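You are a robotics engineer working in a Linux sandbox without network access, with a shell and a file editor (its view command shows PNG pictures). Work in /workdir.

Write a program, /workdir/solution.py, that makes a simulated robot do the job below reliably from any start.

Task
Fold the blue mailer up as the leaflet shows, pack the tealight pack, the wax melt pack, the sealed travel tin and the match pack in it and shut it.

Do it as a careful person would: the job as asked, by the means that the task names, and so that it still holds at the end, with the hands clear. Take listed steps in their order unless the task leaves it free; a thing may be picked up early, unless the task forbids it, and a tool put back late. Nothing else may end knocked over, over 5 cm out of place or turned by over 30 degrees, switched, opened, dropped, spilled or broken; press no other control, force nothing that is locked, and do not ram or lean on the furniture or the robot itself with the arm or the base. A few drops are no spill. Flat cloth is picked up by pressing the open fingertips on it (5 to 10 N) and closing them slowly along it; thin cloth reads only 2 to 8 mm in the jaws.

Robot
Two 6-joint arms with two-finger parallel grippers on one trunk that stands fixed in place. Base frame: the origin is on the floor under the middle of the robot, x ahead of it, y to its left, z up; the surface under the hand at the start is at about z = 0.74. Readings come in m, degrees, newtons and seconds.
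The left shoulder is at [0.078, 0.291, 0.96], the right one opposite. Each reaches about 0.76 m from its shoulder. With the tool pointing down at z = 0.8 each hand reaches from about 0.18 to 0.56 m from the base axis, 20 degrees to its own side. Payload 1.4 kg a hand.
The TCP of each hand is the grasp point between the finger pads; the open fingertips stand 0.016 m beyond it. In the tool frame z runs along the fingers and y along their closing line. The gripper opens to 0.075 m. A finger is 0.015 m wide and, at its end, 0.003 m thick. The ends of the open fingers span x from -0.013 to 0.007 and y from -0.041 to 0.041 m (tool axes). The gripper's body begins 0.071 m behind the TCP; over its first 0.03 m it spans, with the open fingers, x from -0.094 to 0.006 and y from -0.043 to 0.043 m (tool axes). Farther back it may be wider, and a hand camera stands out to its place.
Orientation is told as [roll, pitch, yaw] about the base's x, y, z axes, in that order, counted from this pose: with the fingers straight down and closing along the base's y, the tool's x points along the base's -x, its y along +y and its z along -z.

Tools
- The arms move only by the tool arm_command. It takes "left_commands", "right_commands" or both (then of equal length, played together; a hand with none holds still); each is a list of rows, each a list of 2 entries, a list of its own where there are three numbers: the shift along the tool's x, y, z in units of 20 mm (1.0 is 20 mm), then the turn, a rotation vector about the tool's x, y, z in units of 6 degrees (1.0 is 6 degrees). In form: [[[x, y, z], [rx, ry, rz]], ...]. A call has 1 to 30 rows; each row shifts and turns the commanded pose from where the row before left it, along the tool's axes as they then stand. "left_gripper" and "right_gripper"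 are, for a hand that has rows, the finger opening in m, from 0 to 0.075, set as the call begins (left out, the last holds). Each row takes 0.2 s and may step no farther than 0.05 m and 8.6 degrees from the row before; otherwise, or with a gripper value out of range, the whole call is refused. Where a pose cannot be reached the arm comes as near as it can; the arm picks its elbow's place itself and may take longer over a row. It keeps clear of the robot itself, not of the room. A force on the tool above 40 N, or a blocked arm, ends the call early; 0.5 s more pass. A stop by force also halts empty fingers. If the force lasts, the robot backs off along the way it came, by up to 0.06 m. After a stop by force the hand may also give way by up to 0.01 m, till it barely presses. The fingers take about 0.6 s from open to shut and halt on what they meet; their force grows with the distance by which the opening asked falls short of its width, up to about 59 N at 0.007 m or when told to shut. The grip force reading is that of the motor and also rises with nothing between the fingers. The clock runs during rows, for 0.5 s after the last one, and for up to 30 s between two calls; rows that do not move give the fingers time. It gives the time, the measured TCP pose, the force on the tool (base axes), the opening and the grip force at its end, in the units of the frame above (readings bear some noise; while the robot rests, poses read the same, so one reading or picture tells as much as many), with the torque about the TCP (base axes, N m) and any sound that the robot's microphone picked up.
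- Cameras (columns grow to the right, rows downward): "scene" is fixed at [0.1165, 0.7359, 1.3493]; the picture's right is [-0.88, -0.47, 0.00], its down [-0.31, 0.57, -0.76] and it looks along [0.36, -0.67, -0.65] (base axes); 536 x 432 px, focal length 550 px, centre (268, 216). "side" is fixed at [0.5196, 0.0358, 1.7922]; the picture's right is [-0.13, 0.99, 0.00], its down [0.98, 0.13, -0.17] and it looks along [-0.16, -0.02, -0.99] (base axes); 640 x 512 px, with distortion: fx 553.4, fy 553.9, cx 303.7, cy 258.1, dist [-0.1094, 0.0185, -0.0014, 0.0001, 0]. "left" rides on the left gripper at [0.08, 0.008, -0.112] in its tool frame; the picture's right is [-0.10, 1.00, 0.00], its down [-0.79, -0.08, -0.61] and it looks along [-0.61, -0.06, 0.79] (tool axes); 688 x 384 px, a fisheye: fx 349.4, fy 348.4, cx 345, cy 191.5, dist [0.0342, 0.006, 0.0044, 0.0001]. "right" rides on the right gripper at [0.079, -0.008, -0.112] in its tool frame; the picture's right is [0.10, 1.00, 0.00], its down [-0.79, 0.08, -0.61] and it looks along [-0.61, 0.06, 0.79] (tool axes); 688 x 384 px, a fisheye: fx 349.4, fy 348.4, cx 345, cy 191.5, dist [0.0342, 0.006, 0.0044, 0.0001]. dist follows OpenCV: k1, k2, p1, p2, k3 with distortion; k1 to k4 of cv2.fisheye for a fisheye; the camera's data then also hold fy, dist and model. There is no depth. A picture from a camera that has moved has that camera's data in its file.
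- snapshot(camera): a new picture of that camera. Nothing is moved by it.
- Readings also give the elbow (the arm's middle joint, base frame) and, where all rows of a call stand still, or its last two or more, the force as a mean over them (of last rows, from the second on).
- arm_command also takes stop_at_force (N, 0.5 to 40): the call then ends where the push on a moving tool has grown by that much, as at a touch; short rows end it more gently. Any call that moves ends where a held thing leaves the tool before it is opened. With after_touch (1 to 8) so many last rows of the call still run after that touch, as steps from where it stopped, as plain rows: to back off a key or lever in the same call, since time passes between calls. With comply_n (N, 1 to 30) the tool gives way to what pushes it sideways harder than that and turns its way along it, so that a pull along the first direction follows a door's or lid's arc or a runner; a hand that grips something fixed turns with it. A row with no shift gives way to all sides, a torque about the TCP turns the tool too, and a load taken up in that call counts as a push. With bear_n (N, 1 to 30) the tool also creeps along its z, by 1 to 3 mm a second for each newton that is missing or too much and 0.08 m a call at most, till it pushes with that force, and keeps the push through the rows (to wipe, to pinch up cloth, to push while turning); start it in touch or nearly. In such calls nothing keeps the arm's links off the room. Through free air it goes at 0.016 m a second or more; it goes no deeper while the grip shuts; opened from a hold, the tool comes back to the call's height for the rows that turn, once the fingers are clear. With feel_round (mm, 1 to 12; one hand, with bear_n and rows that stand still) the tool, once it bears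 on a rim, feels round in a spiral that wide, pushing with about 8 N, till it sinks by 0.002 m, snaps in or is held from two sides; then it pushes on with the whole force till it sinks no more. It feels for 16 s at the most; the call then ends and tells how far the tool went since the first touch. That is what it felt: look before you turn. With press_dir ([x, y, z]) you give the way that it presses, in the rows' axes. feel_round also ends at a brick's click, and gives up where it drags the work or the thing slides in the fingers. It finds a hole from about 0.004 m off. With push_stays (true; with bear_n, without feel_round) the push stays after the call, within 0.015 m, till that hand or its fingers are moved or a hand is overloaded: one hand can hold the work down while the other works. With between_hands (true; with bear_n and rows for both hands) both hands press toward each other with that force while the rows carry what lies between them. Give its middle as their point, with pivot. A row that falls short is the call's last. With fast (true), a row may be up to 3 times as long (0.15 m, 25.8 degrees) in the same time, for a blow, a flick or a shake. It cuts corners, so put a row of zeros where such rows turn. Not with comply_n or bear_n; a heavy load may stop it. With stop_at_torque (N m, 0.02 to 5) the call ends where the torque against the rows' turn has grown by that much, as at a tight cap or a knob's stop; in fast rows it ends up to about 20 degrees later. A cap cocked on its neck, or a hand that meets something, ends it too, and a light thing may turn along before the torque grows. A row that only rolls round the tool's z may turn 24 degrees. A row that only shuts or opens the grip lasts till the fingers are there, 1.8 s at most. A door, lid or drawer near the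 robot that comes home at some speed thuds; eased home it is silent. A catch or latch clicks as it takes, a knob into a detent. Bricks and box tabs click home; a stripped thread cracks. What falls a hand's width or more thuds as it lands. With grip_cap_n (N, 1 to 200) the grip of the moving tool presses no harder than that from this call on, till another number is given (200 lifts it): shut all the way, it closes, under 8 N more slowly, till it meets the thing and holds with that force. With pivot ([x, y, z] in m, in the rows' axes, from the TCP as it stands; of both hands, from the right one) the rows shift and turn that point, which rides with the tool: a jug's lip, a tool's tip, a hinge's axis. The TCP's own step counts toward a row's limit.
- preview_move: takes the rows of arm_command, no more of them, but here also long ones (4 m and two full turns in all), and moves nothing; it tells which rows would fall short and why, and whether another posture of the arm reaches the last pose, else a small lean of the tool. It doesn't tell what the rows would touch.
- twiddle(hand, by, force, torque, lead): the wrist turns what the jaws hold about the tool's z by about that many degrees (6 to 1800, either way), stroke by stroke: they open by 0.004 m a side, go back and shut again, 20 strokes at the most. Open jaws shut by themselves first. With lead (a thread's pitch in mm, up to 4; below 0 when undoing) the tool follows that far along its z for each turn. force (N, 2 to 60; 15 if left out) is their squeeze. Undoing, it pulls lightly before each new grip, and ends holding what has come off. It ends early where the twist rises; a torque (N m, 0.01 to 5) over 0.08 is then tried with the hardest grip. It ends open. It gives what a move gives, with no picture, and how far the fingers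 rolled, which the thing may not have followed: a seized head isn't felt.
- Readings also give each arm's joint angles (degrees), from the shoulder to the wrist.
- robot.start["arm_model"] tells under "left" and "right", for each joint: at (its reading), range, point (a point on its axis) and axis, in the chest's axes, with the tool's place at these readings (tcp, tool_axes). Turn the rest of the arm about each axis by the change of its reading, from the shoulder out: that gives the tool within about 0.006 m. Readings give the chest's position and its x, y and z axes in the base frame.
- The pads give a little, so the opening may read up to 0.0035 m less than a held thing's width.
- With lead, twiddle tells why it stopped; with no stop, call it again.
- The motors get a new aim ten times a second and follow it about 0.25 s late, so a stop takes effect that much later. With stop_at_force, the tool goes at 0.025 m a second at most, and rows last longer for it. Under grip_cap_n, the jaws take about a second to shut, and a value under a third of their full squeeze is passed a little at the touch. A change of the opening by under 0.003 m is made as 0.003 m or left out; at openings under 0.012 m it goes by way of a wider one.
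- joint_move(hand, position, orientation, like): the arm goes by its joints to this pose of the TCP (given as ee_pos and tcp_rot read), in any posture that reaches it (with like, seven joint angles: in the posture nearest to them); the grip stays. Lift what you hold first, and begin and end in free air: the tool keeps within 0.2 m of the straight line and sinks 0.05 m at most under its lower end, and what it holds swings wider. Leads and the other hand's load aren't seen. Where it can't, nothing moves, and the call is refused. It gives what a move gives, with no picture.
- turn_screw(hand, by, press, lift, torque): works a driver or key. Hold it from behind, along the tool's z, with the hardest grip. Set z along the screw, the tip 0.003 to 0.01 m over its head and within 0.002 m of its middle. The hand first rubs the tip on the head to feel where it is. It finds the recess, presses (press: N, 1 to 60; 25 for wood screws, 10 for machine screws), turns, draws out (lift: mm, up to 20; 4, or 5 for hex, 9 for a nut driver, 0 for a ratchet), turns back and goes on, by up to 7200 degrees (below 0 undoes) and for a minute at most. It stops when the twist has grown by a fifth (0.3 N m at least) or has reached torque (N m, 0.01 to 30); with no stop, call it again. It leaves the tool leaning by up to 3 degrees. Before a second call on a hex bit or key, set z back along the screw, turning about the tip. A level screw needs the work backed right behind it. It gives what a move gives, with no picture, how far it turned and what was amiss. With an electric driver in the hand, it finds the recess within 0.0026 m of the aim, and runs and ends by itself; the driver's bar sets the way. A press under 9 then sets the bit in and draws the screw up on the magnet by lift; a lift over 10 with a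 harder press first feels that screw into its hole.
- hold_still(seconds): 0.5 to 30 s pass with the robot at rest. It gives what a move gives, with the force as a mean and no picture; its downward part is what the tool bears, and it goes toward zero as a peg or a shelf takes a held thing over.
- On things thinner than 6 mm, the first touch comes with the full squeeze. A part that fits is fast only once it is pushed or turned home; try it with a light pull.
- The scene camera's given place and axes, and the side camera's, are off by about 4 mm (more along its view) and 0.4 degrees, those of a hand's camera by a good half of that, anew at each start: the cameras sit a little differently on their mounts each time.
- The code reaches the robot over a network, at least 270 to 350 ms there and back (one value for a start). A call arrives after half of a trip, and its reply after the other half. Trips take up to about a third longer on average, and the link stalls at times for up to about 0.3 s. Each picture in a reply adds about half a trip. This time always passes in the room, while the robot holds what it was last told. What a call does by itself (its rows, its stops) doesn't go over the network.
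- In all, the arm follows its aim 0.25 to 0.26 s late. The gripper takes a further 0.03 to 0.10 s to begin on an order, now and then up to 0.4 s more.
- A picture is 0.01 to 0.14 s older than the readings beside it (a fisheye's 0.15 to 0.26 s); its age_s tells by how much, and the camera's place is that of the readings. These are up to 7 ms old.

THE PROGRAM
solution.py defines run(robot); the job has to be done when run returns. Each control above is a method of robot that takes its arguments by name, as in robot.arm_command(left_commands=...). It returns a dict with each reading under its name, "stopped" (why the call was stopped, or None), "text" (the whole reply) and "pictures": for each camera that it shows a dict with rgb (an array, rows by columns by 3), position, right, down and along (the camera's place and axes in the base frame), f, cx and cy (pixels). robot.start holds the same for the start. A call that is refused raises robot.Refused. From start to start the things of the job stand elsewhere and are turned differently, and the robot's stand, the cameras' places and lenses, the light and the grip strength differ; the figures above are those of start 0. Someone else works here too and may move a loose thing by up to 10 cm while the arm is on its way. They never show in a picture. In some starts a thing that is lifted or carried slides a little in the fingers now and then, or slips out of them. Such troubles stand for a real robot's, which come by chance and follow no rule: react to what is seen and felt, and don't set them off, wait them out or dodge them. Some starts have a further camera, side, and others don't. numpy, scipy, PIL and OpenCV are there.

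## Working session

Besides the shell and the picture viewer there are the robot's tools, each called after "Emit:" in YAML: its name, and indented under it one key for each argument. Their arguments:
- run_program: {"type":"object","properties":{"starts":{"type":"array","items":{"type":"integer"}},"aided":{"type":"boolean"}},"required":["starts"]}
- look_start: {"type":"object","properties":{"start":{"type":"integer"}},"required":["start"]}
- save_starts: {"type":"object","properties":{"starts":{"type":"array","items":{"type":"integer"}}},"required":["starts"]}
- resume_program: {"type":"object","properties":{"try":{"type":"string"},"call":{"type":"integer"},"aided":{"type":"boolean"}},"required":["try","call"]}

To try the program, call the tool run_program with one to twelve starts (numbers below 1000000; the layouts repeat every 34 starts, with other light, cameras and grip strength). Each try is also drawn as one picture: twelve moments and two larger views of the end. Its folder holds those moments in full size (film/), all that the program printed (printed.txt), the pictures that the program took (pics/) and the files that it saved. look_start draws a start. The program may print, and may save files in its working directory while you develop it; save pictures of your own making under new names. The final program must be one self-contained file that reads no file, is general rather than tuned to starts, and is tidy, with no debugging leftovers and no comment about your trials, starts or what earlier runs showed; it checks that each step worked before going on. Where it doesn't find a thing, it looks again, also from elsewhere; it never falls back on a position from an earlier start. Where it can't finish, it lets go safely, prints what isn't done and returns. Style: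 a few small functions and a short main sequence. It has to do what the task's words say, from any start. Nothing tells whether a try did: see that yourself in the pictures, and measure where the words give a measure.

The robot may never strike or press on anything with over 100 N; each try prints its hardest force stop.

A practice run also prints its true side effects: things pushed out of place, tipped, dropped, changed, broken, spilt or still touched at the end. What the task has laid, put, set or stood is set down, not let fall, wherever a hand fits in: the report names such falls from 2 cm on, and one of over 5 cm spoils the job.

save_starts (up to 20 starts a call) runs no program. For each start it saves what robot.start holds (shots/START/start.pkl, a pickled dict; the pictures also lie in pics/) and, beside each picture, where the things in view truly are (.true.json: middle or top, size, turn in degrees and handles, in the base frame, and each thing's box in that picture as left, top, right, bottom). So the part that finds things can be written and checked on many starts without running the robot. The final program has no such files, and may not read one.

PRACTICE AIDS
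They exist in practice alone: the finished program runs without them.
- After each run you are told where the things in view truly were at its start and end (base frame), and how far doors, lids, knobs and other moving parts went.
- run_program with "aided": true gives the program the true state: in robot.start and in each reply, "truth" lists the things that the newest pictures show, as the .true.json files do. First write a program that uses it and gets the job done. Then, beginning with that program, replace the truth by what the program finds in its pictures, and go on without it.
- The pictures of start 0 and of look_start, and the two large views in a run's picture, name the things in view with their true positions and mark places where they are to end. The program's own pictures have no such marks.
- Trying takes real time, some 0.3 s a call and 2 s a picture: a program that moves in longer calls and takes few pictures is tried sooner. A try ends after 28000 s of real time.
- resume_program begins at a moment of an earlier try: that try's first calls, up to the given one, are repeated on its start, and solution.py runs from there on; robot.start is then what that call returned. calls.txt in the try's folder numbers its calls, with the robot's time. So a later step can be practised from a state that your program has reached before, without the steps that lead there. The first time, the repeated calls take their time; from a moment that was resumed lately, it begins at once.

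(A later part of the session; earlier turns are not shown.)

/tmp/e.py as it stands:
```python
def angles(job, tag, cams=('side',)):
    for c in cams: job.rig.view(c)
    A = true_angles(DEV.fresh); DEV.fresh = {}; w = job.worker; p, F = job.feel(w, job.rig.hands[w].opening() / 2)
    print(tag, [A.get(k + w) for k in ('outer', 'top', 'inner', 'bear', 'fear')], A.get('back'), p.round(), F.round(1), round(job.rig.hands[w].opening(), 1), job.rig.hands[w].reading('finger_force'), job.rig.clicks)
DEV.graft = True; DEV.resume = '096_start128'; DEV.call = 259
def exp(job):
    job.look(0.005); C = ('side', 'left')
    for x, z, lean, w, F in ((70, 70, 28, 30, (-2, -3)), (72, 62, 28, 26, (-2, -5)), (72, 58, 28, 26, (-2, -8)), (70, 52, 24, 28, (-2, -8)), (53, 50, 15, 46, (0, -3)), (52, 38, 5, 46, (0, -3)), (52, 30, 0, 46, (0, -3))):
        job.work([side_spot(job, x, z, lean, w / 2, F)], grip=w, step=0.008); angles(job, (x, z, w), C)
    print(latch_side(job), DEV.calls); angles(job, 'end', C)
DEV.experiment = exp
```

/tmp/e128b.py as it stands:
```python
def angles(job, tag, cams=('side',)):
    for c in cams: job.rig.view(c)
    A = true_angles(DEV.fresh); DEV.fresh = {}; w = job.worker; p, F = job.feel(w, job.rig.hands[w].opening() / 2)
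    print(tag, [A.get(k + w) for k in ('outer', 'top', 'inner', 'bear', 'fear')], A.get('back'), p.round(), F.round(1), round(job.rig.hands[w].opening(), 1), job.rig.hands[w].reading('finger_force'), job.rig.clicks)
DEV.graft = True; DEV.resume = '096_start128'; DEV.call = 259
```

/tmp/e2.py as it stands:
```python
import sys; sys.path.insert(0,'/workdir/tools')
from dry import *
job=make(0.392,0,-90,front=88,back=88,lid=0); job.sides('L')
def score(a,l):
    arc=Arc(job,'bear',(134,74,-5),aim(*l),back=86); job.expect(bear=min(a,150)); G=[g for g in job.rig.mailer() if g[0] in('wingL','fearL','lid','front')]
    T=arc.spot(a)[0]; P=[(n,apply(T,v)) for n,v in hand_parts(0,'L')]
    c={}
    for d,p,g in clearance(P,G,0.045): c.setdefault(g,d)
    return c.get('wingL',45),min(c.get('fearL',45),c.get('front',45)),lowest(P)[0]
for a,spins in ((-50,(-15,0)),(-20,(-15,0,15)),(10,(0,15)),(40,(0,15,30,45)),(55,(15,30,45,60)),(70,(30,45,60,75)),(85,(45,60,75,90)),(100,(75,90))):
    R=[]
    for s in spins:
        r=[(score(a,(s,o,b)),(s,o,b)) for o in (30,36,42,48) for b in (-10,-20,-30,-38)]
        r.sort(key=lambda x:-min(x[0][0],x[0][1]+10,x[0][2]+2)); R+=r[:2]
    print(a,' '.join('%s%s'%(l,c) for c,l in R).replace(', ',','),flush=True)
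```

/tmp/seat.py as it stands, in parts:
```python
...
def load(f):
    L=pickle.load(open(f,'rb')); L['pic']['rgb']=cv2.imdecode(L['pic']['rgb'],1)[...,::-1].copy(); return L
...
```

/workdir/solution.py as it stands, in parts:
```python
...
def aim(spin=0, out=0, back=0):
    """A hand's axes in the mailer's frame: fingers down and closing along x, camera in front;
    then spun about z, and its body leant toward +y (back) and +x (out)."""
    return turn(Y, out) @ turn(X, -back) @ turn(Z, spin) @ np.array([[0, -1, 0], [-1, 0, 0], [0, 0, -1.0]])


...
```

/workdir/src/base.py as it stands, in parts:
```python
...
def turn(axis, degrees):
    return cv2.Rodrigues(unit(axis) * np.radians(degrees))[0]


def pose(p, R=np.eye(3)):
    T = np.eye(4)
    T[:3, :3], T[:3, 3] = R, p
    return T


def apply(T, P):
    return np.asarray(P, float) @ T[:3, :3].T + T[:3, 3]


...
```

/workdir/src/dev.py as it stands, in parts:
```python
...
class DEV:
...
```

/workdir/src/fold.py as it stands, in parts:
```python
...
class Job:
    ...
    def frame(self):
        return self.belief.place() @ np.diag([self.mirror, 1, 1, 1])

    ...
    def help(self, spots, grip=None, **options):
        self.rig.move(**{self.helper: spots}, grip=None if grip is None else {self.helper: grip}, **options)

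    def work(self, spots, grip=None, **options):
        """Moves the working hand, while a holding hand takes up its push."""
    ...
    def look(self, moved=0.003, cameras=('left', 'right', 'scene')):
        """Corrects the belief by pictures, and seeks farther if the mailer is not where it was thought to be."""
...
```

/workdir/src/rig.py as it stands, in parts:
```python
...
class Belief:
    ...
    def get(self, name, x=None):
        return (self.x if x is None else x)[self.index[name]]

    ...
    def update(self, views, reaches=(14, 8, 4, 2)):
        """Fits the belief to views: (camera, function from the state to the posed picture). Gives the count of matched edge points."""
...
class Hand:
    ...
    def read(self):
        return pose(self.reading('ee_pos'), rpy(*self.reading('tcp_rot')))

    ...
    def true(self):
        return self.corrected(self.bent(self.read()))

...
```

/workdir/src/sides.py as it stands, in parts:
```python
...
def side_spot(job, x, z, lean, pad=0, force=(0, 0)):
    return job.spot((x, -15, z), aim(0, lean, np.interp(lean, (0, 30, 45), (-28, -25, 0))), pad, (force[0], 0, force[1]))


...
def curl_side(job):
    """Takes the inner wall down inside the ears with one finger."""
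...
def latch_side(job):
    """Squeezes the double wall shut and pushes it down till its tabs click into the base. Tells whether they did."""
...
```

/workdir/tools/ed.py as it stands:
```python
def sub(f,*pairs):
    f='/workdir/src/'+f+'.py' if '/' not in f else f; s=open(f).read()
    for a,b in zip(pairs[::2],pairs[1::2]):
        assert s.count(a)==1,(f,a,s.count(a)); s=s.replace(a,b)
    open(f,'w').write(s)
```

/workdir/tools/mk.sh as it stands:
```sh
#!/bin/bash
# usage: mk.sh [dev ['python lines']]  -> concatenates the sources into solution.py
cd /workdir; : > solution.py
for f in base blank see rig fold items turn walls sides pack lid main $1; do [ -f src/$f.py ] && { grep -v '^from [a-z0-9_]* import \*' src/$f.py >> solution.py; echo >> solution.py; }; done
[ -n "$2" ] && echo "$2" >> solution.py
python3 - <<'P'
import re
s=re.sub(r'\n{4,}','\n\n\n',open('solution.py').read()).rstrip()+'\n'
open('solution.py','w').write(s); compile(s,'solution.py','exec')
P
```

```bash
cd /workdir && sed -i "s/A.get('back'), p.round()/A.get('back'), A.get('front'), p.round()/" /tmp/e128b.py && cat /tmp/e128b.py - > /tmp/e.py <<'E'
def exp(job):
    C = ('side', 'left', 'right'); angles(job, 'rolled', C)
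    for stage in ((59, 71, 28), (55, 63, 28), (54, 56, 21), (53, 50, 15), (52, 38, 5), (52, 30, 0)):
        job.work([side_spot(job, *stage, 23, (0, -3))], grip=46, step=0.008); angles(job, stage, C)
    job.work([side_spot(job, 79, 24, 0, 0, (0, -2))], grip=32, step=0.004); angles(job, 'latch1', C)
DEV.experiment = exp; DEV.graft = False
E
tools/mk.sh dev "$(cat /tmp/e.py)"
```

```text
(no output)
```

Emit:
resume_program:
  try: "096_start128"
  call: 259
  aided: true

```text
start 128: the program ran to its end; ended at 512 s after 34 calls; force stops 0; side effects: sampler box front is still touched; sampler box right side is still touched; sampler box right inner is still touched; picture: runs/102_start128/film.png
truly, at the start (base frame, m): blue mailer middle [0.469, -0.128, 0.741], turned -142.0 degrees; tealight pack middle [0.427, 0.141, 0.749], turned -77.0 degrees; blue mailer inside top [0.471, -0.131, 0.743], turned -142.0 degrees; wax melt pack middle [0.62, 0.143, 0.749], turned -128.0 degrees; sealed travel tin middle [0.395, -0.505, 0.75], turned -86.0 degrees; match pack middle [0.541, -0.435, 0.748], turned -177.0 degrees; blue mailer right inner wall middle [0.321, -0.242, 0.741], turned to 0.0 degrees (shut 90.0, open 0.0); blue mailer right wall top middle [0.346, -0.223, 0.741], turned to 0.0 degrees (shut 90.0, open 0.0); blue mailer right back ear middle [0.43, -0.267, 0.741], turned to 0.0 degrees (shut 90.0, open 0.0); blue mailer right outer wall middle [0.372, -0.203, 0.741], turned to -0.0 degrees (shut 90.0, open 0.0); blue mailer right lid wing middle [0.494, -0.33, 0.741], turned to 0.0 degrees (shut 90.0, open 0.0); blue mailer right front ear middle [0.324, -0.13, 0.741], turned to -0.0 degrees (shut 90.0, open 0.0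); blue mailer back wall middle [0.523, -0.198, 0.741], turned to -0.0 degrees (shut 90.0, open 0.0); blue mailer lid middle [0.575, -0.266, 0.741], turned to -0.0 degrees (shut 90.0, open 0.0); blue mailer front wall middle [0.415, -0.059, 0.741], turned to 0.0 degrees (shut 90.0, open 0.0); blue mailer tuck flap middle [0.626, -0.332, 0.741], turned to -0.0 degrees (shut 90.0, open 0.0)
truly, at the end (base frame, m): blue mailer middle [0.425, 0.007, 0.742], turned -89.0 degrees; tealight pack middle [0.313, 0.304, 0.749], turned 0.0 degrees; wax melt pack middle [0.425, 0.307, 0.749], turned -180.0 degrees; sealed travel tin middle [0.395, -0.505, 0.75], turned -86.0 degrees; match pack middle [0.541, -0.435, 0.748], turned -177.0 degrees; blue mailer right inner wall middle [0.425, -0.064, 0.774], turned to 48.5 degrees (shut 90.0, open 0.0); blue mailer right front ear middle [0.393, -0.081, 0.769], turned to 94.7 degrees (shut 90.0, open 0.0); blue mailer right outer wall middle [0.425, -0.086, 0.771], turned to 90.5 degrees (shut 90.0, open 0.0); blue mailer right wall top middle [0.425, -0.082, 0.799], turned to 99.0 degrees (shut 90.0, open 0.0); blue mailer left front ear middle [0.391, 0.094, 0.769], turned to 95.2 degrees (shut 90.0, open 0.0); blue mailer front wall middle [0.366, 0.006, 0.77], turned to 91.2 degrees (shut 90.0, open 0.0); blue mailer left outer wall middle [0.423, 0.129, 0.742], turned to 0.8 degrees (shut 90.0, open 0.0); blue mailer left back ear middle [0.458, 0.093, 0.77], turned to 98.6 degrees (shut 90.0, open 0.0); blue mailer back wall middle [0.484, 0.007, 0.771], turned to 88.5 degrees (shut 90.0, open 0.0); blue mailer right lid wing middle [0.487, -0.096, 0.858], turned to 1.4 degrees (shut 90.0, open 0.0); blue mailer left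 wall top middle [0.423, 0.162, 0.742], turned to 1.3 degrees (shut 90.0, open 0.0)
truly, parts that move: blue mailer right inner wall turns from 90 (shut) to 0 (open) degrees: 0 at the start, 0 to 48.6 on the way, 48.5 at the end; blue mailer right wall top turns from 90 (shut) to 0 (open) degrees: 0 at the start, 0 to 99.1 on the way, 99 at the end; blue mailer right back ear turns from 90 (shut) to 0 (open) degrees: 0 at the start, -43.2 to 172 on the way, 93.7 at the end; blue mailer right outer wall turns from 90 (shut) to 0 (open) degrees: -0 at the start, -0 to 90.7 on the way, 90.5 at the end; blue mailer right lid wing turns from 90 (shut) to 0 (open) degrees: 0 at the start, 0 to 2.8 on the way, 1.4 at the end; blue mailer right front ear turns from 90 (shut) to 0 (open) degrees: -0 at the start, -26.9 to 166.8 on the way, 94.7 at the end; blue mailer back wall turns from 90 (shut) to 0 (open) degrees: -0 at the start, -0 to 150.6 on the way, 88.5 at the end; blue mailer lid turns from 90 (shut) to 0 (open) degrees: -0 at the start, -14.2 to 38.8 on the way, 0.5 at the end
resumed None 259 clock 487.7 487.7 ee off 0.0002
rolled [90.7, 55.9, 12.1, 98.7, 97.2] None 91.1 [ 61. -14.  77.] [-1.5  0.6 -2.9] 46.5 0.0 0
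(59, 71, 28) [90.4, 65.5, 11.6, 98.7, 96.0] None 91.2 [ 61. -14.  72.] [-0.9  1.  -4.6] 46.5 0.8 0
(55, 63, 28) [90.6, 84.5, 10.4, 98.7, 96.0] None 91.2 [ 58. -15.  61.] [-0.8  0.7 -3.7] 46.5 0.1 0
(54, 56, 21) [90.6, 95.5, 10.3, 98.6, 96.0] None 91.2 [ 58. -15.  55.] [-0.8  0.5 -3.8] 46.5 0.0 0
(53, 50, 15) [90.6, 96.0, 12.7, 98.5, 96.0] None 91.2 [ 54. -14.  52.] [-0.6  1.1 -4.9] 46.5 0.2 0
(52, 38, 5) [90.6, 98.7, 23.8, 95.9, 96.0] None 91.2 [ 50. -13.  41.] [ 0.3  0.5 -3.8] 46.5 0.2 0
(52, 30, 0) [90.6, 98.9, 32.7, 94.8, 95.5] 88.5 91.2 [ 49. -14.  31.] [ 0.9  0.2 -2.8] 43.7 0.1 0
latch1 [90.5, 99.0, 48.5, 93.7, 95.0] 88.5 91.2 [ 63. -13.  27.] [-0.7  0.5 -3.6] 31.9 1.1 0
END 508.2
```

```bash
cd /workdir && tools/mk.sh && cat src/turn.py | sed -n 1,400p | grep -n -A22 "^def carry" ; python3 - <<'E'
import glob,re,pickle,numpy as np,sys
out=[]
for d in sorted(glob.glob('runs/07[48]_start*')+glob.glob('runs/083_start*')):
    L=open(d+'/log.txt').read().split('\n'); row=[]
    for l in L:
        m=re.search(r'#(\d+) LOOK \S*roll_side',l)
        if m:
            T={}
            for i in range(int(m.group(1))-2,int(m.group(1))+1):
                try: E=pickle.load(open(d+'/log_%03d.pkl'%i,'rb'))
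                except Exception: continue
                T.update({t['name']:t for t in E['truth'] or []})
            row.append((T.get('blue mailer front wall',{}).get('now'),T.get('blue mailer back wall',{}).get('now')))
    print(d[5:],row)
E
```

```text
074_start40 [(90.8, None), (90.6, None)]
074_start44 [(90.3, None), (90.5, None)]
074_start45 [(90.8, None), (90.7, None)]
074_start46 [(90.5, None), (90.3, None)]
074_start47 [(90.5, None), (90.4, None)]
074_start48 [(90.0, None), (90.7, None)]
074_start49 [(90.1, None), (90.5, None)]
074_start50 [(89.9, None), (90.2, None)]
074_start52 [(90.2, None), (90.8, None)]
074_start53 [(90.3, None), (90.1, None)]
074_start54 [(90.6, None), (90.4, None)]
074_start55 [(90.2, None), (90.4, None)]
078_start61 [(90.4, None), (90.5, None)]
078_start68 [(90.7, None), (90.4, None)]
078_start69 [(90.5, None), (91.3, None)]
078_start70 [(90.5, None), (90.3, None)]
078_start71 [(90.3, None), (90.3, None)]
078_start72 [(90.7, None), (90.4, None)]
078_start73 [(90.5, None), (90.7, None)]
078_start74 [(90.6, None), (90.3, None)]
078_start75 [(90.3, None), (90.2, None)]
078_start76 []
078_start77 [(90.4, None), (90.4, None)]
078_start78 [(90.7, None), (90.7, None)]
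083_start100 [(90.3, None), (90.7, None)]
083_start101 [(89.3, None), (89.9, None)]
083_start102 [(90.1, None), (90.5, None)]
083_start103 [(90.3, None), (90.2, None)]
083_start104 [(89.9, None), (90.2, None)]
083_start70 [(91.1, None), (90.4, None)]
083_start72 [(90.1, None), (90.7, None)]
083_start73 [(90.8, None), (90.6, None)]
083_start81 [(91.2, None), (90.2, None)]
083_start91 [(90.5, None), (90.3, None)]
083_start93 [(90.2, None), (90.5, None)]
083_start95 [(91.1, None), (90.7, None)]
```

```bash
cd /workdir && cat /tmp/e128b.py - > /tmp/e.py <<'E'
def tilt(job, deg):
    M, foot, R = job.frame(), -0.059 * Y, turn(X, deg)
    T, F, P = job.holding; D = M @ pose(foot - R @ foot, R) @ np.linalg.inv(M)
    job.holding = D @ T, F, apply(D, P); job.help([job.holding], wait=1)
def lean_of(job):
    R = job.frame()[:3, :3].T @ job.rig.hands[job.helper].true()[:3, :3]; return round(np.degrees(np.arcsin(abs(R[1, 1]) ** 0 * R[2, 1] * np.sign(R[1, 1]))), 1)
def exp(job):
    C = ('side', 'left', 'right'); job.look(0.005); angles(job, 'rolled %s' % lean_of(job), C)
    for d in (1.5, 1.5):
        tilt(job, d); angles(job, 'tilted %s' % lean_of(job), C)
    curl_side(job); angles(job, 'curled', C)
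    c = DEV.calls; print(latch_side(job), DEV.calls - c); angles(job, 'end', C)
DEV.experiment = exp
E
tools/mk.sh dev "$(cat /tmp/e.py)"; grep -n -A22 "^def carry" src/*.py | cut -d- -f3- | head -60
```

```text
src/walls.py:133:def carry(job, goal):
    """Drags the pinched mailer to a new place."""
    T, _, P = job.holding
    way = route(job, goal)
    moves = [lying(place) @ np.linalg.inv(job.belief.place()) for place in way]
    job.holding = moves[-1] @ T, np.zeros(3), apply(moves[-1], P)
    job.help([raised(move @ T, 8) for move in moves] + [job.holding], step=0.015)
    job.belief.reset('place', way[-1], (0.006, 0.006, 0.05))


def faces_robot(job, slack=1):
    return (abs(route(job, NEARER)[-1] - job.belief.get('place')) < slack * np.array([0.015, 0.015, 0.05])).all()


def face_robot(job):
    """Sets the mailer in the middle with its front wall toward the robot, unless it stands so."""
    if faces_robot(job):
        return
    job.park(job.worker)
    grasps = [((x, -58, 36 if job.packed else 25), aim(-90, out, back)) for x, out, back in ((-30, -20, 0), (-10, -8, 0), (-45, -30, 0), (-45, -30, 10), (0, 0, 0))]
    job.pinch(*next((g for g in grasps if job.rig.hands[job.helper].reaches(job.spot(*g)[0])), grasps[0]))
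    carry(job, NEARER)
    job.let_go(60, grip=40)
```

Emit:
resume_program:
  try: "095_start128"
  call: 258
  aided: true

```text
start 128: the program ran to its end; ended at 529 s after 37 calls; force stops 0; side effects: sampler box front is still touched; picture: runs/103_start128/film.png
truly, at the start (base frame, m): blue mailer middle [0.469, -0.128, 0.741], turned -142.0 degrees; tealight pack middle [0.427, 0.141, 0.749], turned -77.0 degrees; blue mailer inside top [0.471, -0.131, 0.743], turned -142.0 degrees; wax melt pack middle [0.62, 0.143, 0.749], turned -128.0 degrees; sealed travel tin middle [0.395, -0.505, 0.75], turned -86.0 degrees; match pack middle [0.541, -0.435, 0.748], turned -177.0 degrees; blue mailer right inner wall middle [0.321, -0.242, 0.741], turned to 0.0 degrees (shut 90.0, open 0.0); blue mailer right wall top middle [0.346, -0.223, 0.741], turned to 0.0 degrees (shut 90.0, open 0.0); blue mailer right back ear middle [0.43, -0.267, 0.741], turned to 0.0 degrees (shut 90.0, open 0.0); blue mailer right outer wall middle [0.372, -0.203, 0.741], turned to -0.0 degrees (shut 90.0, open 0.0); blue mailer right lid wing middle [0.494, -0.33, 0.741], turned to 0.0 degrees (shut 90.0, open 0.0); blue mailer right front ear middle [0.324, -0.13, 0.741], turned to -0.0 degrees (shut 90.0, open 0.0); blue mailer back wall middle [0.523, -0.198, 0.741], turned to -0.0 degrees (shut 90.0, open 0.0); blue mailer lid middle [0.575, -0.266, 0.741], turned to -0.0 degrees (shut 90.0, open 0.0); blue mailer front wall middle [0.415, -0.059, 0.741], turned to 0.0 degrees (shut 90.0, open 0.0); blue mailer tuck flap middle [0.626, -0.332, 0.741], turned to -0.0 degrees (shut 90.0, open 0.0)
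truly, at the end (base frame, m): blue mailer middle [0.426, 0.007, 0.742], turned -89.0 degrees; tealight pack middle [0.315, 0.303, 0.749], turned 0.0 degrees; blue mailer inside top [0.43, 0.007, 0.743], turned -89.0 degrees; wax melt pack middle [0.429, 0.305, 0.749], turned -179.0 degrees; sealed travel tin middle [0.395, -0.505, 0.75], turned -86.0 degrees; match pack middle [0.541, -0.435, 0.748], turned -177.0 degrees; blue mailer left front ear middle [0.392, 0.093, 0.77], turned to 96.2 degrees (shut 90.0, open 0.0); blue mailer front wall middle [0.367, 0.006, 0.77], turned to 88.6 degrees (shut 90.0, open 0.0); blue mailer right wall top middle [0.427, -0.084, 0.8], turned to 80.2 degrees (shut 90.0, open 0.0); blue mailer right lid wing middle [0.488, -0.096, 0.858], turned to 1.4 degrees (shut 90.0, open 0.0); blue mailer right outer wall middle [0.427, -0.087, 0.771], turned to 89.6 degrees (shut 90.0, open 0.0); blue mailer right inner wall middle [0.427, -0.08, 0.772], turned to 99.0 degrees (shut 90.0, open 0.0); blue mailer right front ear middle [0.393, -0.084, 0.77], turned to 89.5 degrees (shut 90.0, open 0.0); blue mailer left outer wall middle [0.425, 0.129, 0.742], turned to 0.8 degrees (shut 90.0, open 0.0); blue mailer left back ear middle [0.459, 0.093, 0.77], turned to 98.5 degrees (shut 90.0, open 0.0); blue mailer right back ear middle [0.461, -0.083, 0.77], turned to 89.5 degrees (shut 90.0, open 0.0)
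truly, parts that move: blue mailer right inner wall turns from 90 (shut) to 0 (open) degrees: 0 at the start, 0 to 111.7 on the way, 99 at the end; blue mailer right wall top turns from 90 (shut) to 0 (open) degrees: 0 at the start, 0 to 99 on the way, 80.2 at the end; blue mailer right back ear turns from 90 (shut) to 0 (open) degrees: 0 at the start, 0 to 98.9 on the way, 89.5 at the end; blue mailer right outer wall turns from 90 (shut) to 0 (open) degrees: -0 at the start, -0 to 90.6 on the way, 89.6 at the end; blue mailer right lid wing turns from 90 (shut) to 0 (open) degrees: 0 at the start, 0 to 1.4 on the way, 1.4 at the end; blue mailer right front ear turns from 90 (shut) to 0 (open) degrees: -0 at the start, -0 to 96.2 on the way, 89.5 at the end; blue mailer back wall turns from 90 (shut) to 0 (open) degrees: -0 at the start, -0 to 88.6 on the way, 88.5 at the end; blue mailer lid turns from 90 (shut) to 0 (open) degrees: -0 at the start, -0 to -0 on the way, -0 at the end
graft {'L': array([ 0.0021, -0.0008,  0.002 ]), 'R': array([-0.0012, -0.0028,  0.0029])}
resumed None 259 clock 487.7 480.6 ee off 0.0029
rolled -0.9 [90.6, 51.2, 11.6, 98.9, 96.2] None 91.5 [ 63. -17.  80.] [-1.3  0.7 -3. ] 46.5 0.0 0
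tilted 0.3 [90.6, 51.6, 11.3, 98.9, 96.2] None 90.3 [ 63. -17.  80.] [-1.2  0.7 -2.8] 46.5 0.1 0
tilted 1.8 [90.6, 51.8, 11.2, 98.9, 96.2] None 88.8 [ 63. -17.  80.] [-1.2  0.7 -2.8] 46.5 0.0 0
curled [90.5, 98.8, 34.7, 94.8, 94.7] 88.6 88.7 [ 50. -12.  28.] [ 1.  -0.2 -1.1] 46.8 0.5 0
True 13
end [89.6, 80.2, 99.0, 89.5, 89.5] None 88.6 [102. -13. 107.] [ 0.6 -1.2  3.3] 35.0 0.0 2
END 525.8
```

```bash
cd /workdir && python3 - <<'E'
s=open('/tmp/e.py').read()
s=s[:s.index('def exp')]+'''def exp(job):
    C = ('side', 'left', 'right'); angles(job, 'stalled %s' % lean_of(job), C)
    job.work([side_spot(job, 90, 12, 0)], step=0.008)
    tilt(job, 3); angles(job, 'tilted %s' % lean_of(job), C)
    job.work([side_spot(job, 80, 14, 0)], grip=32, wait=2); angles(job, 'opened', C)
    c = DEV.calls; print(latch_side(job), DEV.calls - c); angles(job, 'end', C)
DEV.experiment = exp; DEV.call = 271
'''
open('/tmp/e2.py','w').write(s)
E
tools/mk.sh dev "$(cat /tmp/e2.py)"; grep -n "GRASP\|front=" src/*.py | grep -v dev.py
```

```text
src/fold.py:144:        self.expect(front=90)
src/sides.py:3:GRASP = (-50, -58, 25), aim(-90, -30, 0)
src/sides.py:19:    job.pinch(*GRASP)
src/sides.py:171:        job.expect(1, outer=90, top=80, inner=99, fear=90, bear=90, front=90, back=89)
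src/walls.py:120:    job.expect(25, front=80)
src/walls.py:157:        job.expect(8, front=82)
```

Emit:
resume_program:
  try: "095_start128"
  call: 265
  aided: true

```text
start 128: the program ran to its end; ended at 575 s after 43 calls; force stops 0; side effects: sampler box front is still touched; picture: runs/104_start128/film.png
truly, at the start (base frame, m): blue mailer middle [0.469, -0.128, 0.741], turned -142.0 degrees; tealight pack middle [0.427, 0.141, 0.749], turned -77.0 degrees; blue mailer inside top [0.471, -0.131, 0.743], turned -142.0 degrees; wax melt pack middle [0.62, 0.143, 0.749], turned -128.0 degrees; sealed travel tin middle [0.395, -0.505, 0.75], turned -86.0 degrees; match pack middle [0.541, -0.435, 0.748], turned -177.0 degrees; blue mailer right inner wall middle [0.321, -0.242, 0.741], turned to 0.0 degrees (shut 90.0, open 0.0); blue mailer right wall top middle [0.346, -0.223, 0.741], turned to 0.0 degrees (shut 90.0, open 0.0); blue mailer right back ear middle [0.43, -0.267, 0.741], turned to 0.0 degrees (shut 90.0, open 0.0); blue mailer right outer wall middle [0.372, -0.203, 0.741], turned to -0.0 degrees (shut 90.0, open 0.0); blue mailer right lid wing middle [0.494, -0.33, 0.741], turned to 0.0 degrees (shut 90.0, open 0.0); blue mailer right front ear middle [0.324, -0.13, 0.741], turned to -0.0 degrees (shut 90.0, open 0.0); blue mailer back wall middle [0.523, -0.198, 0.741], turned to -0.0 degrees (shut 90.0, open 0.0); blue mailer lid middle [0.575, -0.266, 0.741], turned to -0.0 degrees (shut 90.0, open 0.0); blue mailer front wall middle [0.415, -0.059, 0.741], turned to 0.0 degrees (shut 90.0, open 0.0); blue mailer tuck flap middle [0.626, -0.332, 0.741], turned to -0.0 degrees (shut 90.0, open 0.0)
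truly, at the end (base frame, m): blue mailer middle [0.427, 0.006, 0.742], turned -89.0 degrees; tealight pack middle [0.315, 0.303, 0.749], turned 0.0 degrees; blue mailer inside top [0.431, 0.006, 0.743], turned -89.0 degrees; wax melt pack middle [0.429, 0.305, 0.749], turned -179.0 degrees; sealed travel tin middle [0.395, -0.505, 0.75], turned -86.0 degrees; match pack middle [0.541, -0.435, 0.748], turned -177.0 degrees; blue mailer left front ear middle [0.392, 0.093, 0.77], turned to 96.2 degrees (shut 90.0, open 0.0); blue mailer front wall middle [0.367, 0.006, 0.77], turned to 88.3 degrees (shut 90.0, open 0.0); blue mailer right inner wall middle [0.428, -0.096, 0.804], turned to 68.2 degrees (shut 90.0, open 0.0); blue mailer right wall top middle [0.428, -0.123, 0.791], turned to 39.6 degrees (shut 90.0, open 0.0); blue mailer right lid wing middle [0.495, -0.097, 0.858], turned to 1.3 degrees (shut 90.0, open 0.0); blue mailer left outer wall middle [0.425, 0.129, 0.742], turned to 0.8 degrees (shut 90.0, open 0.0); blue mailer left back ear middle [0.461, 0.093, 0.771], turned to 98.5 degrees (shut 90.0, open 0.0); blue mailer right front ear middle [0.394, -0.084, 0.77], turned to 89.4 degrees (shut 90.0, open 0.0); blue mailer right outer wall middle [0.428, -0.105, 0.764], turned to 51.8 degrees (shut 90.0, open 0.0); blue mailer right back ear middle [0.463, -0.084, 0.771], turned to 88.4 degrees (shut 90.0, open 0.0)
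truly, parts that move: blue mailer right inner wall turns from 90 (shut) to 0 (open) degrees: 0 at the start, 0 to 115.4 on the way, 68.2 at the end; blue mailer right wall top turns from 90 (shut) to 0 (open) degrees: 0 at the start, 0 to 68.3 on the way, 39.6 at the end; blue mailer right back ear turns from 90 (shut) to 0 (open) degrees: 0 at the start, 0 to 89.8 on the way, 88.4 at the end; blue mailer right outer wall turns from 90 (shut) to 0 (open) degrees: -0 at the start, -0 to 90.3 on the way, 51.8 at the end; blue mailer right lid wing turns from 90 (shut) to 0 (open) degrees: 0 at the start, 0 to 1.4 on the way, 1.3 at the end; blue mailer right front ear turns from 90 (shut) to 0 (open) degrees: -0 at the start, -0 to 89.8 on the way, 89.4 at the end; blue mailer back wall turns from 90 (shut) to 0 (open) degrees: -0 at the start, -0 to 86.4 on the way, 85.4 at the end; blue mailer lid turns from 90 (shut) to 0 (open) degrees: -0 at the start, -0 to -0 on the way, -0 at the end
graft {'L': array([ 0.0018, -0.0007,  0.0021]), 'R': array([-0.0039, -0.0011, -0.0012])}
resumed None 271 clock 503.8 494.6 ee off 0.0039
stalled -0.8 [90.1, 68.3, 111.7, 89.7, 89.7] 86.4 91.3 [ 85. -20.  11.] [ -0.    1.3 -19.2] 8.4 37.8 0
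tilted 1.9 [90.2, 68.0, 112.0, 89.7, 89.7] 86.4 88.8 [ 86. -18.  11.] [ 0.1  1.3 -0.8] 8.4 38.0 0
opened [87.8, 58.3, 96.6, 89.3, 89.4] 86.4 88.7 [64. -8. 19.] [ 0.3  0.9 -1.7] 32.5 0.1 0
False 25
end [51.8, 39.6, 68.2, 88.4, 89.4] None 88.3 [103. -10. 114.] [-0.4  0.3 -0.2] 35.6 0.1 0
END 571.1
```

```bash
cd /workdir && python3 - <<'E'
import sys; sys.path.insert(0,'tools')
from ed import sub
sub('sides',"GRASP = (-50, -58, 25), aim(-90, -30, 0)","GRASP = (-50, -58.7, 25), turn(X, 1.7) @ aim(-90, -30, 0)")
sub('sides','''while the other holds the mailer down by its front wall."""''','''while the other holds the mailer down by its front wall, leant out of the side flap's way."""''')
sub('sides',"fear=90, bear=90, front=90, back=89)","fear=90, bear=90, front=89, back=89)")
E
tools/mk.sh && diff solution.py old/solution_095.py; grep -n -i -E "DEV|truth|pickle" solution.py; cp solution.py old/solution_105.py; cp -r src old/src_105
```

```text
1469c1469
< GRASP = (-50, -58.7, 25), turn(X, 1.7) @ aim(-90, -30, 0)
---
> GRASP = (-50, -58, 25), aim(-90, -30, 0)
1478c1478
<     """Sets one hand to work, while the other holds the mailer down by its front wall, leant out of the side flap's way."""
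---
>     """Sets one hand to work, while the other holds the mailer down by its front wall."""
1637c1637
<         job.expect(1, outer=90, top=80, inner=99, fear=90, bear=90, front=89, back=89)
---
>         job.expect(1, outer=90, top=80, inner=99, fear=90, bear=90, front=90, back=89)
```

Emit:
run_program:
  starts: [129,130,131,132,133,134,135,136,137,138,139,140]

```text
start 129: the program ran to its end; ended at 1026 s after 556 calls; force stops 0; side effects: none; picture: runs/105_start129/film.png
truly, at the start (base frame, m): blue mailer middle [0.465, -0.037, 0.741], turned -107.0 degrees; tealight pack middle [0.529, 0.236, 0.749], turned -172.0 degrees; blue mailer inside top [0.469, -0.038, 0.743], turned -107.0 degrees; wax melt pack middle [0.635, 0.189, 0.749], turned -111.0 degrees; sealed travel tin middle [0.582, -0.395, 0.75], turned -132.0 degrees; match pack middle [0.583, -0.275, 0.748], turned -89.0 degrees; blue mailer right front ear middle [0.348, -0.122, 0.741], turned to -0.0 degrees (shut 90.0, open 0.0); blue mailer right wall top middle [0.419, -0.185, 0.741], turned to 0.0 degrees (shut 90.0, open 0.0); blue mailer right inner wall middle [0.41, -0.215, 0.741], turned to 0.0 degrees (shut 90.0, open 0.0); blue mailer right outer wall middle [0.429, -0.154, 0.741], turned to -0.0 degrees (shut 90.0, open 0.0); blue mailer front wall middle [0.382, -0.011, 0.741], turned to 0.0 degrees (shut 90.0, open 0.0); blue mailer left front ear middle [0.417, 0.099, 0.741], turned to -0.0 degrees (shut 90.0, open 0.0); blue mailer right back ear middle [0.513, -0.174, 0.741], turned to 0.0 degrees (shut 90.0, open 0.0); blue mailer left outer wall middle [0.502, 0.08, 0.741], turned to -0.0 degrees (shut 90.0, open 0.0); blue mailer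 left wall top middle [0.512, 0.111, 0.741], turned to 0.0 degrees (shut 90.0, open 0.0); blue mailer left inner wall middle [0.521, 0.141, 0.741], turned to 0.0 degrees (shut 90.0, open 0.0)
truly, at the end (base frame, m): blue mailer left wall top middle [0.398, 0.101, 0.8], turned to 81.0 degrees (shut 90.0, open 0.0); blue mailer left outer wall middle [0.398, 0.104, 0.771], turned to 89.6 degrees (shut 90.0, open 0.0); blue mailer left inner wall middle [0.398, 0.097, 0.772], turned to 98.2 degrees (shut 90.0, open 0.0); blue mailer right wall top middle [0.403, -0.079, 0.8], turned to 80.3 degrees (shut 90.0, open 0.0); blue mailer right outer wall middle [0.403, -0.083, 0.771], turned to 89.6 degrees (shut 90.0, open 0.0); blue mailer right inner wall middle [0.403, -0.075, 0.772], turned to 98.9 degrees (shut 90.0, open 0.0); blue mailer right lid wing middle [0.403, -0.07, 0.776], turned to 93.6 degrees (shut 90.0, open 0.0); blue votive cup middle [0.49, -0.56, 0.766], turned -90.0 degrees; blue mailer front wall middle [0.341, 0.009, 0.77], turned to 89.1 degrees (shut 90.0, open 0.0); blue mailer tuck flap middle [0.344, 0.009, 0.769], turned to 88.6 degrees (shut 90.0, open 0.0); blue mailer lid middle [0.401, 0.011, 0.797], turned to 91.0 degrees (shut 90.0, open 0.0); blue mailer back wall middle [0.459, 0.013, 0.771], turned to 91.3 degrees (shut 90.0, open 0.0); white votive cup middle [0.59, -0.56, 0.766], turned -90.0 degrees; green votive cup middle [0.49, -0.66, 0.766], turned -90.0 degrees
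truly, parts that move: blue mailer right front ear turns from 90 (shut) to 0 (open) degrees: -0 at the start, -19.4 to 167.3 on the way, 89.5 at the end; blue mailer right wall top turns from 90 (shut) to 0 (open) degrees: 0 at the start, 0 to 98.6 on the way, 80.3 at the end; blue mailer right inner wall turns from 90 (shut) to 0 (open) degrees: 0 at the start, 0 to 110.2 on the way, 98.9 at the end; blue mailer right outer wall turns from 90 (shut) to 0 (open) degrees: -0 at the start, -0.7 to 90.6 on the way, 89.6 at the end; blue mailer front wall turns from 90 (shut) to 0 (open) degrees: 0 at the start, 0 to 143.9 on the way, 89.1 at the end; blue mailer left front ear turns from 90 (shut) to 0 (open) degrees: -0 at the start, -19.4 to 166.4 on the way, 89.5 at the end; blue mailer right back ear turns from 90 (shut) to 0 (open) degrees: 0 at the start, -23.8 to 169.2 on the way, 89.5 at the end; blue mailer left outer wall turns from 90 (shut) to 0 (open) degrees: -0 at the start, -0 to 90.6 on the way, 89.6 at the end

start 130: the program ran to its end; ended at 928 s after 517 calls; force stops 0; side effects: none; picture: runs/105_start130/film.png
truly, at the start (base frame, m): blue mailer middle [0.436, 0.157, 0.741], turned -96.0 degrees; tealight pack middle [0.309, 0.392, 0.749], turned 171.0 degrees; blue mailer inside top [0.44, 0.157, 0.743], turned -96.0 degrees; wax melt pack middle [0.387, 0.496, 0.749], turned 122.0 degrees; sealed travel tin middle [0.377, -0.12, 0.75], turned -56.0 degrees; match pack middle [0.341, -0.215, 0.748], turned 155.0 degrees; blue mailer right front ear middle [0.338, 0.05, 0.741], turned to -0.0 degrees (shut 90.0, open 0.0); blue mailer right inner wall middle [0.417, -0.028, 0.741], turned to 0.0 degrees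 (shut 90.0, open 0.0); blue mailer right wall top middle [0.42, 0.003, 0.741], turned to 0.0 degrees (shut 90.0, open 0.0); blue mailer right outer wall middle [0.424, 0.035, 0.741], turned to -0.0 degrees (shut 90.0, open 0.0); blue mailer left front ear middle [0.361, 0.281, 0.741], turned to -0.0 degrees (shut 90.0, open 0.0); blue mailer front wall middle [0.349, 0.166, 0.741], turned to 0.0 degrees (shut 90.0, open 0.0); blue mailer left outer wall middle [0.448, 0.279, 0.741], turned to -0.0 degrees (shut 90.0, open 0.0); blue mailer left wall top middle [0.451, 0.311, 0.741], turned to 0.0 degrees (shut 90.0, open 0.0); blue mailer left inner wall middle [0.454, 0.343, 0.741], turned to 0.0 degrees (shut 90.0, open 0.0); blue mailer right back ear middle [0.511, 0.033, 0.741], turned to 0.0 degrees (shut 90.0, open 0.0)
truly, at the end (base frame, m): blue votive cup middle [0.39, -0.41, 0.766], turned -90.0 degrees; green votive cup middle [0.39, -0.51, 0.766], turned -90.0 degrees; white votive cup middle [0.49, -0.41, 0.766], turned -90.0 degrees; blue mailer left wall top middle [0.427, 0.102, 0.8], turned to 80.6 degrees (shut 90.0, open 0.0); blue mailer left outer wall middle [0.427, 0.105, 0.771], turned to 89.6 degrees (shut 90.0, open 0.0); blue mailer left inner wall middle [0.427, 0.098, 0.772], turned to 98.6 degrees (shut 90.0, open 0.0); blue mailer left lid wing middle [0.427, 0.093, 0.776], turned to 91.8 degrees (shut 90.0, open 0.0); blue mailer right wall top middle [0.422, -0.078, 0.8], turned to 81.6 degrees (shut 90.0, open 0.0); red votive cup middle [0.49, -0.51, 0.766], turned -90.0 degrees; blue mailer right outer wall middle [0.422, -0.082, 0.771], turned to 89.6 degrees (shut 90.0, open 0.0); blue mailer right inner wall middle [0.422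, -0.074, 0.772], turned to 97.6 degrees (shut 90.0, open 0.0); blue mailer front wall middle [0.365, 0.013, 0.77], turned to 89.1 degrees (shut 90.0, open 0.0); blue mailer tuck flap middle [0.368, 0.013, 0.769], turned to 88.6 degrees (shut 90.0, open 0.0); blue mailer lid middle [0.425, 0.012, 0.797], turned to 91.0 degrees (shut 90.0, open 0.0); blue mailer back wall middle [0.483, 0.01, 0.771], turned to 91.3 degrees (shut 90.0, open 0.0)
truly, parts that move: blue mailer right front ear turns from 90 (shut) to 0 (open) degrees: -0 at the start, -27.9 to 166.5 on the way, 89.5 at the end; blue mailer right inner wall turns from 90 (shut) to 0 (open) degrees: 0 at the start, 0 to 107.1 on the way, 97.6 at the end; blue mailer right wall top turns from 90 (shut) to 0 (open) degrees: 0 at the start, 0 to 98.8 on the way, 81.6 at the end; blue mailer right outer wall turns from 90 (shut) to 0 (open) degrees: -0 at the start, -0 to 90.6 on the way, 89.6 at the end; blue mailer left front ear turns from 90 (shut) to 0 (open) degrees: -0 at the start, -27.9 to 166.9 on the way, 89.5 at the end; blue mailer front wall turns from 90 (shut) to 0 (open) degrees: 0 at the start, 0 to 146.8 on the way, 89.1 at the end; blue mailer left outer wall turns from 90 (shut) to 0 (open) degrees: -0 at the start, -0 to 90.6 on the way, 89.6 at the end; blue mailer left wall top turns from 90 (shut) to 0 (open) degrees: 0 at the start, 0 to 99 on the way, 80.6 at the end

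start 131: the program ran to its end; ended at 910 s after 507 calls; force stops 0; side effects: none; picture: runs/105_start131/film.png
truly, at the start (base frame, m): blue mailer middle [0.316, 0.024, 0.741], turned -106.0 degrees; tealight pack middle [0.594, 0.351, 0.749], turned -153.0 degrees; blue mailer inside top [0.32, 0.022, 0.743], turned -106.0 degrees; wax melt pack middle [0.469, 0.274, 0.749], turned -169.0 degrees; sealed travel tin middle [0.406, -0.231, 0.75], turned -178.0 degrees; match pack middle [0.39, -0.353, 0.748], turned 70.0 degrees; blue mailer right outer wall middle [0.282, -0.094, 0.741], turned to -0.0 degrees (shut 90.0, open 0.0); blue mailer right back ear middle [0.367, -0.112, 0.741], turned to 0.0 degrees (shut 90.0, open 0.0); blue mailer right wall top middle [0.273, -0.125, 0.741], turned to 0.0 degrees (shut 90.0, open 0.0); blue mailer right inner wall middle [0.264, -0.156, 0.741], turned to 0.0 degrees (shut 90.0, open 0.0); blue mailer back wall middle [0.401, -0.001, 0.741], turned to -0.0 degrees (shut 90.0, open 0.0); blue mailer right front ear middle [0.2, -0.064, 0.741], turned to -0.0 degrees (shut 90.0, open 0.0); blue mailer right lid wing middle [0.456, -0.125, 0.741], turned to 0.0 degrees (shut 90.0, open 0.0); blue mailer front wall middle [0.232, 0.048, 0.741], turned to 0.0 degrees (shut 90.0, open 0.0); blue mailer lid middle [0.484, -0.025, 0.741], turned to -0.0 degrees (shut 90.0, open 0.0); blue mailer left back ear middle [0.432, 0.111, 0.741], turned to 0.0 degrees (shut 90.0, open 0.0)
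truly, at the end (base frame, m): blue mailer middle [0.401, 0.006, 0.741], turned -88.0 degrees; blue votive cup middle [0.34, -0.51, 0.766], turned -90.0 degrees; blue mailer left wall top middle [0.398, 0.096, 0.8], turned to 80.0 degrees (shut 90.0, open 0.0); white votive cup middle [0.44, -0.51, 0.766], turned -90.0 degrees; blue mailer right wall top middle [0.405, -0.085, 0.8], turned to 80.5 degrees (shut 90.0, open 0.0); blue mailer left outer wall middle [0.397, 0.099, 0.771], turned to 89.6 degrees (shut 90.0, open 0.0); blue mailer left inner wall middle [0.398, 0.092, 0.772], turned to 99.1 degrees (shut 90.0, open 0.0); blue mailer right outer wall middle [0.405, -0.088, 0.771], turned to 89.6 degrees (shut 90.0, open 0.0); blue mailer right inner wall middle [0.405, -0.081, 0.772], turned to 98.7 degrees (shut 90.0, open 0.0); green votive cup middle [0.34, -0.61, 0.766], turned -90.0 degrees; red votive cup middle [0.44, -0.61, 0.766], turned -90.0 degrees; blue mailer front wall middle [0.342, 0.003, 0.77], turned to 89.2 degrees (shut 90.0, open 0.0); blue mailer tuck flap middle [0.345, 0.003, 0.769], turned to 88.5 degrees (shut 90.0, open 0.0); blue mailer lid middle [0.402, 0.006, 0.797], turned to 91.1 degrees (shut 90.0, open 0.0); blue mailer back wall middle [0.46, 0.008, 0.771], turned to 91.2 degrees (shut 90.0, open 0.0)
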